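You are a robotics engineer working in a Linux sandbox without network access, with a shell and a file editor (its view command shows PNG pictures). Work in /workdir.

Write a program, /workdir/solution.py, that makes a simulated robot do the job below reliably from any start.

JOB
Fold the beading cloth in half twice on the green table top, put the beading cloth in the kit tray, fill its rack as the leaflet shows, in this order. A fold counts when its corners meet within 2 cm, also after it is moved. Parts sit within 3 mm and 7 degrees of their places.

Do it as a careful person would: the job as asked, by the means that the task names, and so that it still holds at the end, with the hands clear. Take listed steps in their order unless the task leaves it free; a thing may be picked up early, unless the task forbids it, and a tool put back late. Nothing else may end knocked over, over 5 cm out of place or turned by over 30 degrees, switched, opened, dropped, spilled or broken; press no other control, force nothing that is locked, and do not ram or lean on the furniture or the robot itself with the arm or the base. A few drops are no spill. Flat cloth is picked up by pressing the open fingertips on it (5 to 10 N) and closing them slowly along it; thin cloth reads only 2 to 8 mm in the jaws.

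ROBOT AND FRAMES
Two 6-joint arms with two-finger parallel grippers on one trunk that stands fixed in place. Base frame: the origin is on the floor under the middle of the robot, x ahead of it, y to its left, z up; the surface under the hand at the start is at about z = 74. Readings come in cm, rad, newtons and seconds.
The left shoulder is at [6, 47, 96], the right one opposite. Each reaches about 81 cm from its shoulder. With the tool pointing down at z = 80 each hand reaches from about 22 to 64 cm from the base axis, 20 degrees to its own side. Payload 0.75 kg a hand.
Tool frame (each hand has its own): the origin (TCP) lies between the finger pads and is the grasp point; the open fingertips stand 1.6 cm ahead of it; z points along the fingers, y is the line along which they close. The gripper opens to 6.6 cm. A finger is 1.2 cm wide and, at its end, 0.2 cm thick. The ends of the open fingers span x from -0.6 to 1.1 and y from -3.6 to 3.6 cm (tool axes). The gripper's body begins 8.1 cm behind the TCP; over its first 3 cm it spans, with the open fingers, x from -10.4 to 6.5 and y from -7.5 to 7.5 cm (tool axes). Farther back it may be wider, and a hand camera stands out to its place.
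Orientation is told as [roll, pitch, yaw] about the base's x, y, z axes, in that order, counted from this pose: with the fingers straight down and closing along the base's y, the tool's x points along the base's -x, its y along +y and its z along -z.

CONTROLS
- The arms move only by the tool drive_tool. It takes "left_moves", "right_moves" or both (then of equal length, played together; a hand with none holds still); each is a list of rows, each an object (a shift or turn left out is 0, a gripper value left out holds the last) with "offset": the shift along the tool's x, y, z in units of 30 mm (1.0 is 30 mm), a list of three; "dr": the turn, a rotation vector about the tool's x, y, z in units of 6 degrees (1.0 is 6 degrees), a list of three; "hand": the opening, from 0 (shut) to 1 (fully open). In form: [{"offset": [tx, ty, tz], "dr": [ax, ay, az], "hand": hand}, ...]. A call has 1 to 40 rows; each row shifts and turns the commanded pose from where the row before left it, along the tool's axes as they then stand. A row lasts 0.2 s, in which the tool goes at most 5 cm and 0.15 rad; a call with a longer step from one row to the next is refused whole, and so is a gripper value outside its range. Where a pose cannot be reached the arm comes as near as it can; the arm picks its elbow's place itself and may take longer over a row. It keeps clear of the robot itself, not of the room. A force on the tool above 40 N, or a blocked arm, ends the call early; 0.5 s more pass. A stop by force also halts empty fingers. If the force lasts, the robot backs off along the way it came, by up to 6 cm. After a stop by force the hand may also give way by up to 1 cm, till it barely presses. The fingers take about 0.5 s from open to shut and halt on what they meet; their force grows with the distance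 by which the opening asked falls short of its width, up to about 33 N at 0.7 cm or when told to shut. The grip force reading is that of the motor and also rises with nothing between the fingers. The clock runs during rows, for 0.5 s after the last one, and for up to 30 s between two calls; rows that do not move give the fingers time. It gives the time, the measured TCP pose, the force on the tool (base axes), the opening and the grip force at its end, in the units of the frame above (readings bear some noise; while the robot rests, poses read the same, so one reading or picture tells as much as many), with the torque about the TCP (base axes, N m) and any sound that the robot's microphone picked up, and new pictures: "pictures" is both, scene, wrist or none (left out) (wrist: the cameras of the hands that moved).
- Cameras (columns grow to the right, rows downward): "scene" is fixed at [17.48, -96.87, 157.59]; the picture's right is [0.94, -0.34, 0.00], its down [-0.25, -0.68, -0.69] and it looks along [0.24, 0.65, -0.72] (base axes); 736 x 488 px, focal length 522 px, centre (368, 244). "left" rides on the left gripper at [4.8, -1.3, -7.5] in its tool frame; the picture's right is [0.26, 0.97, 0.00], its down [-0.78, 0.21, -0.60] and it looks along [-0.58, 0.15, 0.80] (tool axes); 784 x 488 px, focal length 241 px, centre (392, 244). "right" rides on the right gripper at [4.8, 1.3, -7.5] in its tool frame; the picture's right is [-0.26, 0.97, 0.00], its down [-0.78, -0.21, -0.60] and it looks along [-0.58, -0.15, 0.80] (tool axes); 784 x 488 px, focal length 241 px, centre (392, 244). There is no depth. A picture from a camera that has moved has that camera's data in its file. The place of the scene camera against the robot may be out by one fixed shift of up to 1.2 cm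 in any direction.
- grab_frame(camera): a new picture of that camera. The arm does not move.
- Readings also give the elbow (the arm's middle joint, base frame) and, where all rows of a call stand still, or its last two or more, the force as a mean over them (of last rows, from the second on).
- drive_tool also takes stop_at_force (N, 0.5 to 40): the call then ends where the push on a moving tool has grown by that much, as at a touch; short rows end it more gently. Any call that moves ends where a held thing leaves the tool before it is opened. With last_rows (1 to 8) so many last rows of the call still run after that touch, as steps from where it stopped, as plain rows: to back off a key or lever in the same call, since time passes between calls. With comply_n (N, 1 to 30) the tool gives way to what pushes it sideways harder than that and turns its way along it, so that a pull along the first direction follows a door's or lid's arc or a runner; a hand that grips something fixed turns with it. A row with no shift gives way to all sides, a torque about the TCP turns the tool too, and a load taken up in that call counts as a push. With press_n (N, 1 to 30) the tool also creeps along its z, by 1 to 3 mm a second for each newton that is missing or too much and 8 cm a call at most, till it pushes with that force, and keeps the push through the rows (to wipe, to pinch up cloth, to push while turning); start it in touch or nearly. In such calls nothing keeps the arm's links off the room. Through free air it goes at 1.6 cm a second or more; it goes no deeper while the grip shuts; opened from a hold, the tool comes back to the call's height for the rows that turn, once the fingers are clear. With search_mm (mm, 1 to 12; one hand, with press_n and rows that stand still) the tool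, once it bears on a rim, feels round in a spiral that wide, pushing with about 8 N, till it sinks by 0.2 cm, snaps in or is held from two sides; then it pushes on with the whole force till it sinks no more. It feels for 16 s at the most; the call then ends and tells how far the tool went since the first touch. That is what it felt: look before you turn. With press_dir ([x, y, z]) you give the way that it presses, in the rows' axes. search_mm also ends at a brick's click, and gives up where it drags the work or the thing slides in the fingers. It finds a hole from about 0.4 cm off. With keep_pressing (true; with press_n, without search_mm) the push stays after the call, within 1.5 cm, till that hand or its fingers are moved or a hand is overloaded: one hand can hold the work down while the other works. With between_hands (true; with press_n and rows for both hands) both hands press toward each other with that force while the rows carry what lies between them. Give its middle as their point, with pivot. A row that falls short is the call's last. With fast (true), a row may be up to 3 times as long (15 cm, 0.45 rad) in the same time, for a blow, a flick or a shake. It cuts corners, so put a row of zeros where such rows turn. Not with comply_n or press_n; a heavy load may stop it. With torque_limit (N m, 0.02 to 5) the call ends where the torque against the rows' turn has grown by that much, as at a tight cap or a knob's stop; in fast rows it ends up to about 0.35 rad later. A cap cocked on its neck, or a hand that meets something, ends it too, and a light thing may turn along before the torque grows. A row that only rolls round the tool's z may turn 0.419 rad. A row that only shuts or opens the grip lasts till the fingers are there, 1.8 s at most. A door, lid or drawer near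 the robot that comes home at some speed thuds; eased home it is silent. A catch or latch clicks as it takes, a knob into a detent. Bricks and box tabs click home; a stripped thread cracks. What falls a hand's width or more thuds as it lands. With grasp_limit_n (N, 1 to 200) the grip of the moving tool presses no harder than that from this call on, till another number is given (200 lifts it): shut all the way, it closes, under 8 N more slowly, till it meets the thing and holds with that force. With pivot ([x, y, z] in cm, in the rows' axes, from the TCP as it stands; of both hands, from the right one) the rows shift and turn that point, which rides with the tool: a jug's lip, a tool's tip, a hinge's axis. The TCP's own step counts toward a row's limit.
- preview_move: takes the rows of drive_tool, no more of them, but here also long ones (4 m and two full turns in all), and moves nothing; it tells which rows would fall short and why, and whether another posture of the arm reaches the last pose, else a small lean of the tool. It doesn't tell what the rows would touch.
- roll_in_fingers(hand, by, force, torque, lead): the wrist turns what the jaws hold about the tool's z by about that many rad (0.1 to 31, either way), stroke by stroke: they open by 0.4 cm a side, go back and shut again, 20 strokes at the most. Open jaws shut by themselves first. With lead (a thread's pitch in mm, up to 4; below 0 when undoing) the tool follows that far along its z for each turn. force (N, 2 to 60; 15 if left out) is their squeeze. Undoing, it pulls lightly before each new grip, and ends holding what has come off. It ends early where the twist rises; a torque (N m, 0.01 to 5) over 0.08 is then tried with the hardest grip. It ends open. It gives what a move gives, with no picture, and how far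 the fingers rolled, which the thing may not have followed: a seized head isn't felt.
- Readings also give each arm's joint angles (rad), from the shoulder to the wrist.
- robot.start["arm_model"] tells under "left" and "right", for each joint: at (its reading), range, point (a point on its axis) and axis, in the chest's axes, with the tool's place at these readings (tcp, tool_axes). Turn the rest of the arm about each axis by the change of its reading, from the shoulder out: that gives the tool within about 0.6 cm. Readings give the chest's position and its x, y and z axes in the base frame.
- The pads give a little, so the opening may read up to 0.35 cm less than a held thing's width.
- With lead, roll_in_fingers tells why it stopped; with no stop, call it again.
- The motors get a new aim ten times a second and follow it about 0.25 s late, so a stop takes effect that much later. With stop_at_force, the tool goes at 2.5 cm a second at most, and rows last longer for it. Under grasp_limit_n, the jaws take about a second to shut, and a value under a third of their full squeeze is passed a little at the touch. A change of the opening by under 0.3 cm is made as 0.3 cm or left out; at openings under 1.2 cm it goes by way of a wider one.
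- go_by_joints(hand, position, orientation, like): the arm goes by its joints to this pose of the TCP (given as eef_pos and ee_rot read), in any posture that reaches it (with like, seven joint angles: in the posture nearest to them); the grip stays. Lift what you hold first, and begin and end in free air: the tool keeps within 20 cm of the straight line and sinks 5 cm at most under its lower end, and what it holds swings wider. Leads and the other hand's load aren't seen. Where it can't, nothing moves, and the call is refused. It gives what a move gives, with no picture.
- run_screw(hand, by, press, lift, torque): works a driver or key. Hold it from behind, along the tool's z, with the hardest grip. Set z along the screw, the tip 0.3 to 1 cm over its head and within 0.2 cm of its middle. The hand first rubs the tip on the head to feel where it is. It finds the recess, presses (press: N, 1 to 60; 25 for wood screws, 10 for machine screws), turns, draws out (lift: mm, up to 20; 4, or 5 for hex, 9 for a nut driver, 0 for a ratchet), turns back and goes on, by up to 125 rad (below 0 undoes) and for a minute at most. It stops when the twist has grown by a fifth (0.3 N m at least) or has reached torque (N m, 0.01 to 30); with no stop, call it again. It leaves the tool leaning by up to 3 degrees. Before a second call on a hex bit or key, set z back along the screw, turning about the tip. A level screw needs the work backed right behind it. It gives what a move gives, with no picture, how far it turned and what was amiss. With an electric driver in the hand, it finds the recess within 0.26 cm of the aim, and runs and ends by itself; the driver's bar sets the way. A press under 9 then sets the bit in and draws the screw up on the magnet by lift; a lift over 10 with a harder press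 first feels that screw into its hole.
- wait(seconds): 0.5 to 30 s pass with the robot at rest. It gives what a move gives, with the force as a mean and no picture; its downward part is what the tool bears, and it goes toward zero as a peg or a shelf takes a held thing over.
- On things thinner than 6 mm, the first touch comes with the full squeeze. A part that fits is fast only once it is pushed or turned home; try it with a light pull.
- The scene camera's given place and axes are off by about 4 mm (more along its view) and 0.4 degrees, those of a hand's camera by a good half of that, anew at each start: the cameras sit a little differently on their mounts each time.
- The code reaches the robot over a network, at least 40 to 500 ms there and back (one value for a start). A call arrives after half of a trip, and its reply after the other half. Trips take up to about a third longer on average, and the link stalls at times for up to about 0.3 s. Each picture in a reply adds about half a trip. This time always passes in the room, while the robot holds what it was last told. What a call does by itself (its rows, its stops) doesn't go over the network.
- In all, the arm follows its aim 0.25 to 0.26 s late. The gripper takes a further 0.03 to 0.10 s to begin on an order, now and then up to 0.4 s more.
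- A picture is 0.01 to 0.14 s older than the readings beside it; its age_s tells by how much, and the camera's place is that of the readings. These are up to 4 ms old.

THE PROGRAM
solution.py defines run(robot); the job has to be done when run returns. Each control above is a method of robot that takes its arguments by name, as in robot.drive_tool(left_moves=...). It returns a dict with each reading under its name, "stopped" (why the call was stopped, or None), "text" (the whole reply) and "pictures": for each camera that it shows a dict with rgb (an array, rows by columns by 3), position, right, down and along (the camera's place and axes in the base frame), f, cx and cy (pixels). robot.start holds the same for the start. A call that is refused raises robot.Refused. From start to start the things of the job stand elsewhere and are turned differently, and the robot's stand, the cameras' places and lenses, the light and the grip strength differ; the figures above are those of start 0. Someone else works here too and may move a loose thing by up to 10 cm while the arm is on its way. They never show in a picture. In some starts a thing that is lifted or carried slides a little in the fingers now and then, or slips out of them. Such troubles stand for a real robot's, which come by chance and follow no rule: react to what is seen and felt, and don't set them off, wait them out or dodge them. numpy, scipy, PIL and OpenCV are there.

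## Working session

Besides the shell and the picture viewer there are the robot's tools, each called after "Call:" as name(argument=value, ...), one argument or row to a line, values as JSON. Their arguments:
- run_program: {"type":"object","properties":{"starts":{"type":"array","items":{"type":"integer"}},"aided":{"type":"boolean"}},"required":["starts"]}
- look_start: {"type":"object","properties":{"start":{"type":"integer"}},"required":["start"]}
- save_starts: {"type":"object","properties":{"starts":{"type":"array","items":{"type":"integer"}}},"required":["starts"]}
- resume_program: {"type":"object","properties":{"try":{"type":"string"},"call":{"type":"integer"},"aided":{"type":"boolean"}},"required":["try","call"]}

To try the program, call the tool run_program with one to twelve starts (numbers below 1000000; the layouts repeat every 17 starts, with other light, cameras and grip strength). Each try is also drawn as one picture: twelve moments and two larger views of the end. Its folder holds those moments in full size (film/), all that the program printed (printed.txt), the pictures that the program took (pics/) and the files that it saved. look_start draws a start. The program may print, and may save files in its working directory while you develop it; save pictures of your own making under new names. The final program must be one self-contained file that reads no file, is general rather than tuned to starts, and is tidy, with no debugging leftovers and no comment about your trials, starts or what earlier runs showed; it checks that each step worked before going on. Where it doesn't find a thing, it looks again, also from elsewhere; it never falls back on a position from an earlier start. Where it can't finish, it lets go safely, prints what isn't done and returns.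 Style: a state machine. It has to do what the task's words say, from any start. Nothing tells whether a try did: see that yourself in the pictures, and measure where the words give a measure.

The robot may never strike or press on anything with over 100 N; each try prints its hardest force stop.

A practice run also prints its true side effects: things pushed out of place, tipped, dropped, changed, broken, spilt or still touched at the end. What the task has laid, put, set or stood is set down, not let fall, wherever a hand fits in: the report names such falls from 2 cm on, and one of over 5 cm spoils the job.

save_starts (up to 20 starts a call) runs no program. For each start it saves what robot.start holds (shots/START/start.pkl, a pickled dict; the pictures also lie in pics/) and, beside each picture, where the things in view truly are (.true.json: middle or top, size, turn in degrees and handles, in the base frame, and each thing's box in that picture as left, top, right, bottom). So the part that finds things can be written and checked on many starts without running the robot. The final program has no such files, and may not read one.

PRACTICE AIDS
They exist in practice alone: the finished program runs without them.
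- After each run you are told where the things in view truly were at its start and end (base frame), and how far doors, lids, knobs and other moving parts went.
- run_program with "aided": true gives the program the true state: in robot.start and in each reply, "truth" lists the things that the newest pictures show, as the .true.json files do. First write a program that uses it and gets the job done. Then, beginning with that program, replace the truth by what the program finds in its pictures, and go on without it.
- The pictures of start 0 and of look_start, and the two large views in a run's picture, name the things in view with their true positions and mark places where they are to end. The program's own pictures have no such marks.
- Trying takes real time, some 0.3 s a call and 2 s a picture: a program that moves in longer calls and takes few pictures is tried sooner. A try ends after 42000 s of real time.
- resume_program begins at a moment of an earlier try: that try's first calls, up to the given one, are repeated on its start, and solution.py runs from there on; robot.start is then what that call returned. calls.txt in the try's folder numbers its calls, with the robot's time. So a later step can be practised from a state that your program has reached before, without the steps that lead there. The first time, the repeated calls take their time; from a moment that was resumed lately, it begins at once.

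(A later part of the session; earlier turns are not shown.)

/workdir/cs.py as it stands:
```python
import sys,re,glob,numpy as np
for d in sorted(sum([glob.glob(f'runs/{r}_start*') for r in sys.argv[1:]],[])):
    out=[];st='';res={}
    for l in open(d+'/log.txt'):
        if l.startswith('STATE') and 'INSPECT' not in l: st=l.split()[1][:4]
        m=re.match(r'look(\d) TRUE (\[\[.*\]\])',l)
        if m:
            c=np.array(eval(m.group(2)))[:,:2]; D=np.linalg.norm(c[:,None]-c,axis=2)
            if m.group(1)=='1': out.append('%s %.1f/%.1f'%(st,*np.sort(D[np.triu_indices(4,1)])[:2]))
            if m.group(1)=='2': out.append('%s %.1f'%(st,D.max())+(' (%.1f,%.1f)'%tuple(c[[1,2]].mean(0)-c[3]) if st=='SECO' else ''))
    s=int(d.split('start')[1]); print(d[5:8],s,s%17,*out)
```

Call:
run_program(
  starts=[4006,3019,3022,4023,4040,4002,4010,4013],
  aided=true,
)

```text
start 4006: the program ran to its end; ended at 531 s after 221 calls; force stops 0; side effects: none; picture: runs/037_start4006/film.png
truly, at the start (base frame, cm): beading cloth middle [49.6, 0.0, 74.1], its own corners [[32.2, 16.0, 74.1], [33.8, -16.3, 74.1], [66.1, -15.3, 74.1], [64.5, 16.9, 74.1]], 100% lying open; green table top top [59.5, -2.0, 74.0], turned -90.0 degrees; kit tray top [55.0, -35.5, 74.5], turned -90.0 degrees; sample tube middle [58.2, 32.4, 77.2], turned -90.0 degrees; sample tube middle [47.4, 26.0, 77.2], turned 60.0 degrees; sample tube middle [41.1, 42.5, 77.2], turned -151.0 degrees; needle case middle [42.4, 28.0, 77.2], turned -74.0 degrees; thread bobbin middle [36.5, 36.3, 75.1], turned 29.0 degrees; thread bobbin middle [63.4, 44.1, 75.1], turned 97.0 degrees; beeswax cake middle [38.1, 26.0, 75.7], turned -96.0 degrees
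truly, at the end (base frame, cm): beading cloth middle [53.4, -35.2, 75.0], its own corners [[47.3, -27.0, 74.6], [45.3, -28.2, 74.6], [44.9, -27.1, 74.9], [44.2, -29.8, 74.6]], 30% lying open; green table top top [59.5, -2.0, 74.0], turned -90.0 degrees; kit tray top [55.0, -35.5, 74.5], turned -90.0 degrees; sample tube middle [38.6, -25.4, 77.8], turned -99.0 degrees; sample tube middle [38.5, -29.4, 77.8], turned 60.0 degrees; sample tube middle [38.5, -33.3, 77.8], turned 180.0 degrees; needle case middle [38.6, -36.9, 77.8], turned -72.0 degrees; thread bobbin middle [38.6, -40.6, 77.5], turned 14.0 degrees; thread bobbin middle [38.6, -40.7, 79.7], turned 77.0 degrees; beeswax cake middle [38.6, -45.0, 76.3], turned -97.0 degrees; kit tray middle [51.0, -35.5, 77.5], turned -90.0 degrees
The job is done.

start 3019: the program ran to its end; ended at 574 s after 246 calls; force stops 0; side effects: none; picture: runs/037_start3019/film.png
truly, at the start (base frame, cm): beading cloth middle [51.6, 9.9, 74.1], its own corners [[33.6, 25.4, 74.1], [36.2, -6.9, 74.1], [68.5, -4.9, 74.1], [65.9, 27.3, 74.1]], 100% lying open; green table top top [59.5, 8.0, 74.0], turned -90.0 degrees; sample tube middle [44.2, 35.5, 77.2], turned 123.0 degrees; sample tube middle [41.8, 28.5, 77.2], turned 164.0 degrees; sample tube middle [56.7, 31.7, 77.2], turned -134.0 degrees; needle case middle [33.1, 35.3, 77.2], turned -56.0 degrees; thread bobbin middle [35.2, 27.9, 75.1], turned 140.0 degrees; thread bobbin middle [59.7, 55.6, 75.1], turned 47.0 degrees; beeswax cake middle [36.7, 45.4, 75.7], turned -88.0 degrees; kit tray middle [51.0, -25.5, 77.5], turned -90.0 degrees
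truly, at the end (base frame, cm): beading cloth middle [53.8, -26.1, 75.0], its own corners [[46.2, -18.3, 74.8], [45.6, -18.4, 74.9], [45.4, -19.1, 75.2], [46.6, -18.9, 74.6]], 27% lying open; green table top top [59.5, 8.0, 74.0], turned -90.0 degrees; kit tray top [54.9, -25.6, 74.5], turned -90.0 degrees; sample tube middle [38.4, -15.6, 77.8], turned 112.0 degrees; sample tube middle [38.3, -19.5, 77.8], turned 164.0 degrees; sample tube middle [38.5, -23.3, 77.8], turned 127.0 degrees; needle case middle [38.4, -27.0, 77.8], turned 17.0 degrees; thread bobbin middle [38.5, -30.7, 77.5], turned 148.0 degrees; thread bobbin middle [38.4, -30.8, 79.7], turned 3.0 degrees; beeswax cake middle [38.4, -35.1, 76.3], turned -118.0 degrees; kit tray middle [50.9, -25.6, 77.5], turned -90.0 degrees
The job is done.

start 3022: the program ran to its end; ended at 665 s after 236 calls; force stops 0; side effects: none; picture: runs/037_start3022/film.png
truly, at the start (base frame, cm): beading cloth middle [46.6, 9.9, 74.1], its own corners [[28.6, 25.4, 74.1], [31.2, -6.9, 74.1], [63.5, -4.9, 74.1], [60.9, 27.3, 74.1]], 100% lying open; sample tube middle [63.4, 32.3, 77.2], turned -65.0 degrees; sample tube middle [36.7, 34.4, 77.2], turned 143.0 degrees; sample tube middle [28.7, 40.2, 77.2], turned -104.0 degrees; needle case middle [35.3, 43.7, 77.2], turned -66.0 degrees; thread bobbin middle [43.2, 38.9, 75.1], turned -78.0 degrees; thread bobbin middle [30.2, 34.4, 75.1], turned 158.0 degrees; beeswax cake middle [59.2, 39.1, 75.7], turned -39.0 degrees; kit tray middle [46.0, -25.5, 77.5], turned -90.0 degrees
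truly, at the end (base frame, cm): beading cloth middle [48.8, -26.1, 75.1], its own corners [[41.8, -17.8, 74.8], [41.3, -17.8, 74.9], [41.3, -18.1, 75.2], [42.0, -18.6, 74.6]], 27% lying open; kit tray top [50.0, -25.5, 74.5], turned -90.0 degrees; sample tube middle [33.6, -15.3, 77.8], turned -84.0 degrees; sample tube middle [33.6, -19.3, 77.8], turned 74.0 degrees; sample tube middle [33.5, -23.2, 77.8], turned -119.0 degrees; needle case middle [33.5, -27.0, 77.8], turned -101.0 degrees; thread bobbin middle [33.6, -30.6, 77.5], turned -96.0 degrees; thread bobbin middle [33.6, -30.6, 79.7], turned 68.0 degrees; beeswax cake middle [33.5, -34.9, 76.3], turned -54.0 degrees; kit tray middle [46.0, -25.5, 77.5], turned -90.0 degrees; leaflet middle [74.5, -28.5, 87.3], turned -89.0 degrees
The job is done.

start 4023: the program ran to its end; ended at 490 s after 218 calls; force stops 0; side effects: none; picture: runs/037_start4023/film.png
truly, at the start (base frame, cm): beading cloth middle [49.6, 0.0, 74.1], its own corners [[32.2, 16.0, 74.1], [33.8, -16.3, 74.1], [66.1, -15.3, 74.1], [64.5, 16.9, 74.1]], 100% lying open; green table top top [59.5, -2.0, 74.0], turned -90.0 degrees; kit tray top [55.0, -35.5, 74.5], turned -90.0 degrees; sample tube middle [58.2, 32.4, 77.2], turned -90.0 degrees; sample tube middle [47.4, 26.0, 77.2], turned 60.0 degrees; sample tube middle [41.1, 42.5, 77.2], turned -151.0 degrees; needle case middle [42.4, 28.0, 77.2], turned -74.0 degrees; thread bobbin middle [36.5, 36.3, 75.1], turned 29.0 degrees; thread bobbin middle [63.4, 44.1, 75.1], turned 97.0 degrees; beeswax cake middle [38.1, 26.0, 75.7], turned -96.0 degrees; kit tray middle [51.0, -35.5, 77.5], turned -90.0 degrees
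truly, at the end (base frame, cm): beading cloth middle [53.9, -35.8, 75.0], its own corners [[46.1, -27.8, 74.8], [46.0, -28.0, 74.9], [46.0, -28.5, 75.2], [46.6, -28.4, 74.6]], 27% lying open; green table top top [59.5, -2.0, 74.0], turned -90.0 degrees; kit tray top [55.0, -35.5, 74.5], turned -90.0 degrees; sample tube middle [38.5, -25.6, 77.8], turned -102.0 degrees; sample tube middle [38.4, -29.4, 77.8], turned 53.0 degrees; sample tube middle [38.5, -33.3, 77.8], turned -179.0 degrees; needle case middle [38.5, -36.9, 77.8], turned -73.0 degrees; thread bobbin middle [38.5, -40.7, 77.5], turned 3.0 degrees; thread bobbin middle [38.5, -40.8, 79.7], turned 59.0 degrees; beeswax cake middle [38.5, -45.0, 76.3], turned -96.0 degrees; kit tray middle [51.0, -35.5, 77.5], turned -90.0 degrees
The job is done.

start 4040: the program ran to its end; ended at 495 s after 218 calls; force stops 0; side effects: none; picture: runs/037_start4040/film.png
truly, at the start (base frame, cm): beading cloth middle [49.6, 0.0, 74.1], its own corners [[32.2, 16.0, 74.1], [33.8, -16.3, 74.1], [66.1, -15.3, 74.1], [64.5, 16.9, 74.1]], 100% lying open; green table top top [59.5, -2.0, 74.0], turned -90.0 degrees; kit tray top [55.0, -35.5, 74.5], turned -90.0 degrees; sample tube middle [58.2, 32.4, 77.2], turned -90.0 degrees; sample tube middle [47.4, 26.0, 77.2], turned 60.0 degrees; sample tube middle [41.1, 42.5, 77.2], turned -151.0 degrees; needle case middle [42.4, 28.0, 77.2], turned -74.0 degrees; thread bobbin middle [36.5, 36.3, 75.1], turned 29.0 degrees; beeswax cake middle [38.1, 26.0, 75.7], turned -96.0 degrees
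truly, at the end (base frame, cm): beading cloth middle [53.7, -35.4, 75.0], its own corners [[45.2, -27.9, 74.7], [45.6, -28.3, 74.9], [45.5, -28.9, 75.1], [45.7, -28.1, 74.6]], 27% lying open; green table top top [59.5, -2.0, 74.0], turned -90.0 degrees; kit tray top [55.0, -35.5, 74.5], turned -90.0 degrees; sample tube middle [38.6, -25.3, 77.8], turned -105.0 degrees; sample tube middle [38.6, -29.4, 77.8], turned 60.0 degrees; sample tube middle [38.6, -33.1, 77.8], turned 180.0 degrees; needle case middle [38.6, -36.9, 77.8], turned -69.0 degrees; thread bobbin middle [38.6, -40.6, 77.5], turned 15.0 degrees; thread bobbin middle [38.5, -40.7, 79.7], turned 69.0 degrees; beeswax cake middle [38.6, -44.9, 76.3], turned -96.0 degrees; kit tray middle [51.0, -35.5, 77.5], turned -90.0 degrees
The job is done.

start 4002: the program ran to its end; ended at 491 s after 209 calls; force stops 0; side effects: none; picture: runs/037_start4002/film.png
truly, at the start (base frame, cm): beading cloth middle [46.6, -0.1, 74.1], its own corners [[28.6, 15.4, 74.1], [31.2, -16.9, 74.1], [63.5, -14.9, 74.1], [60.9, 17.3, 74.1]], 100% lying open; green table top top [54.5, -2.0, 74.0], turned -90.0 degrees; kit tray top [50.0, -35.5, 74.5], turned -90.0 degrees; sample tube middle [40.7, 50.4, 77.2], turned -14.0 degrees; sample tube middle [37.3, 21.2, 77.2], turned -54.0 degrees; sample tube middle [32.3, 37.8, 77.2], turned -124.0 degrees; needle case middle [42.7, 29.5, 77.2], turned -59.0 degrees; thread bobbin middle [55.3, 24.5, 75.1], turned -157.0 degrees; thread bobbin middle [45.2, 18.4, 75.1], turned -110.0 degrees; beeswax cake middle [29.3, 24.5, 75.7], turned 165.0 degrees; kit tray middle [46.0, -35.5, 77.5], turned -90.0 degrees
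truly, at the end (base frame, cm): beading cloth middle [48.9, -35.8, 75.0], its own corners [[40.5, -28.1, 74.7], [41.0, -28.5, 74.9], [40.8, -29.3, 75.0], [40.9, -28.2, 74.6]], 27% lying open; green table top top [54.5, -2.0, 74.0], turned -90.0 degrees; kit tray top [50.1, -35.6, 74.5], turned -90.0 degrees; sample tube middle [33.7, -25.6, 77.8], turned -45.0 degrees; sample tube middle [33.7, -29.5, 77.8], turned -39.0 degrees; sample tube middle [33.6, -33.3, 77.8], turned -139.0 degrees; needle case middle [33.7, -37.1, 77.8], turned -60.0 degrees; thread bobbin middle [33.6, -40.8, 77.5], turned -157.0 degrees; thread bobbin middle [33.7, -40.8, 79.7], turned -110.0 degrees; beeswax cake middle [33.6, -45.1, 76.3], turned -179.0 degrees; kit tray middle [46.1, -35.6, 77.5], turned -90.0 degrees
The job is done.

start 4010: the program ran to its end; ended at 554 s after 239 calls; force stops 0; side effects: none; picture: runs/037_start4010/film.png
truly, at the start (base frame, cm): beading cloth middle [46.3, -4.5, 74.1], its own corners [[27.9, 10.4, 74.1], [31.5, -21.8, 74.1], [63.7, -18.7, 74.1], [60.0, 13.4, 74.1]], 100% lying open; green table top top [54.5, -2.0, 74.0], turned -90.0 degrees; kit tray top [50.0, -35.5, 74.5], turned -90.0 degrees; sample tube middle [50.8, 26.3, 77.2], turned 79.0 degrees; sample tube middle [30.0, 39.1, 77.2], turned -110.0 degrees; sample tube middle [56.5, 24.2, 77.2], turned 105.0 degrees; needle case middle [45.8, 22.3, 77.2], turned -90.0 degrees; thread bobbin middle [60.4, 32.4, 75.1], turned 180.0 degrees; thread bobbin middle [49.6, 36.2, 75.1], turned -59.0 degrees; beeswax cake middle [39.6, 41.2, 75.7], turned 174.0 degrees; kit tray middle [46.0, -35.5, 77.5], turned -90.0 degrees
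truly, at the end (base frame, cm): beading cloth middle [49.2, -35.1, 75.0], its own corners [[41.7, -26.7, 74.8], [41.5, -27.5, 74.9], [41.6, -27.9, 75.1], [42.0, -27.2, 74.6]], 27% lying open; green table top top [54.5, -2.0, 74.0], turned -90.0 degrees; kit tray top [50.0, -35.5, 74.5], turned -90.0 degrees; sample tube middle [33.4, -25.5, 77.8], turned 80.0 degrees; sample tube middle [33.6, -29.4, 77.8], turned -131.0 degrees; sample tube middle [33.4, -33.3, 77.8], turned 107.0 degrees; needle case middle [33.5, -37.1, 77.8], turned -91.0 degrees; thread bobbin middle [33.5, -40.7, 77.5], turned 167.0 degrees; thread bobbin middle [33.5, -40.8, 79.7], turned -75.0 degrees; beeswax cake middle [33.6, -45.1, 76.3], turned 160.0 degrees; kit tray middle [46.0, -35.5, 77.5], turned -90.0 degrees
The job is done.

start 4013: the program ran to its end; ended at 538 s after 218 calls; force stops 0; side effects: none; picture: runs/037_start4013/film.png
truly, at the start (base frame, cm): beading cloth middle [43.1, -0.8, 74.1], its own corners [[25.3, 14.8, 74.1], [27.6, -17.5, 74.1], [59.9, -15.7, 74.1], [57.5, 16.5, 74.1]], 100% lying open; green table top top [54.5, -2.0, 74.0], turned -90.0 degrees; kit tray top [50.0, -35.5, 74.5], turned -90.0 degrees; sample tube middle [45.4, 28.0, 77.2], turned -21.0 degrees; sample tube middle [46.6, 37.7, 77.2], turned -137.0 degrees; sample tube middle [60.1, 34.9, 77.2], turned 57.0 degrees; needle case middle [29.8, 27.4, 77.2], turned -75.0 degrees; thread bobbin middle [39.8, 34.6, 75.1], turned -140.0 degrees; thread bobbin middle [30.2, 40.5, 75.1], turned 169.0 degrees; beeswax cake middle [35.4, 22.7, 75.7], turned -44.0 degrees; kit tray middle [46.0, -35.5, 77.5], turned -90.0 degrees
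truly, at the end (base frame, cm): beading cloth middle [48.7, -35.2, 75.0], its own corners [[40.4, -27.6, 74.8], [40.7, -27.8, 74.9], [40.6, -28.6, 75.1], [40.7, -28.1, 74.6]], 27% lying open; green table top top [54.5, -2.0, 74.0], turned -90.0 degrees; kit tray top [50.0, -35.5, 74.5], turned -90.0 degrees; sample tube middle [33.5, -25.4, 77.8], turned -21.0 degrees; sample tube middle [33.6, -29.2, 77.8], turned -153.0 degrees; sample tube middle [33.4, -33.1, 77.8], turned 43.0 degrees; needle case middle [33.6, -36.9, 77.8], turned -60.0 degrees; thread bobbin middle [33.6, -40.6, 77.5], turned -154.0 degrees; thread bobbin middle [33.6, -40.7, 79.7], turned 154.0 degrees; beeswax cake middle [33.4, -44.9, 76.3], turned -29.0 degrees; kit tray middle [46.0, -35.5, 77.5], turned -90.0 degrees
The job is done.
```

```bash
cd /workdir; ls; wc -l src/*; python3 cs.py 037
```

```text
F.pkl
__pycache__
build.py
count
crop.py
cs.py
dev
e1.py
e10.py
e11.py
e12.py
e13.py
e14.py
e15.py
e16.py
e17.py
e18.py
e19.py
e2.py
e20.py
e21.py
e22.py
e23.py
e3.py
e4.py
e5.py
e6.py
e7.py
e8.py
e9.py
ed.py
f1.py
g.sh
last.sh
lg.sh
lint.py
mont.py
pick.py
pics
poses.pkl
runs
s2.py
sc.py
shots
smoke.py
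solution.py
src
src_ctx10
src_ctx7
src_ctx9
start0
summ.py
t1.py
t10.py
t11.py
t12.py
t13.py
t14.py
t15.py
t16.py
t17.py
t18.py
t19.py
t2.py
t20.py
t21.py
t22.py
t23.py
t24.py
t25.py
t26.py
t27.py
t28.py
t29.py
t3.py
t30.py
t31.py
t32.py
t33.py
t34.py
t35.py
t36.py
t37.py
t38.py
t4.py
t5.py
t6.py
t7.py
t8.py
t9.py
tab.py
v
vv.py
world.pkl
  214 src/a_base.py
  159 src/b_view.py
  235 src/c_world.py
  181 src/d_rig.py
   77 src/e_cloth.py
  255 src/f_parts.py
  252 src/g_fold.py
  293 src/h_handle.py
  218 src/i_job.py
 1884 total
037 3019 10 FIRS 0.9/0.9 SECO 1.7 (-0.7,1.4) MAKE 1.8 STOW 1.2
037 3022 13 FIRS 0.9/0.9 SECO 1.7 (-0.5,1.3) MAKE 1.7 STOW 1.1
037 4002 7 FIRS 0.9/0.9 SECO 0.9 (0.1,0.2) MAKE 0.9 STOW 1.1
037 4006 11 FIRS 3.0/4.7 SECO 4.6 (1.3,2.9) MAKE 4.6 STOW 4.2
037 4010 15 FIRS 0.9/1.0 SECO 1.0 (-0.4,0.2) MAKE 0.9 MAKE 0.9 STOW 1.3
037 4013 1 FIRS 0.8/0.9 SECO 1.3 (0.3,1.1) MAKE 1.3 MAKE 1.3 STOW 1.0
037 4023 11 FIRS 0.9/1.0 SECO 1.3 (-0.4,1.0) MAKE 1.3 STOW 0.8
037 4040 11 FIRS 0.9/1.1 SECO 0.9 (-0.0,0.5) MAKE 1.0 STOW 1.1
```

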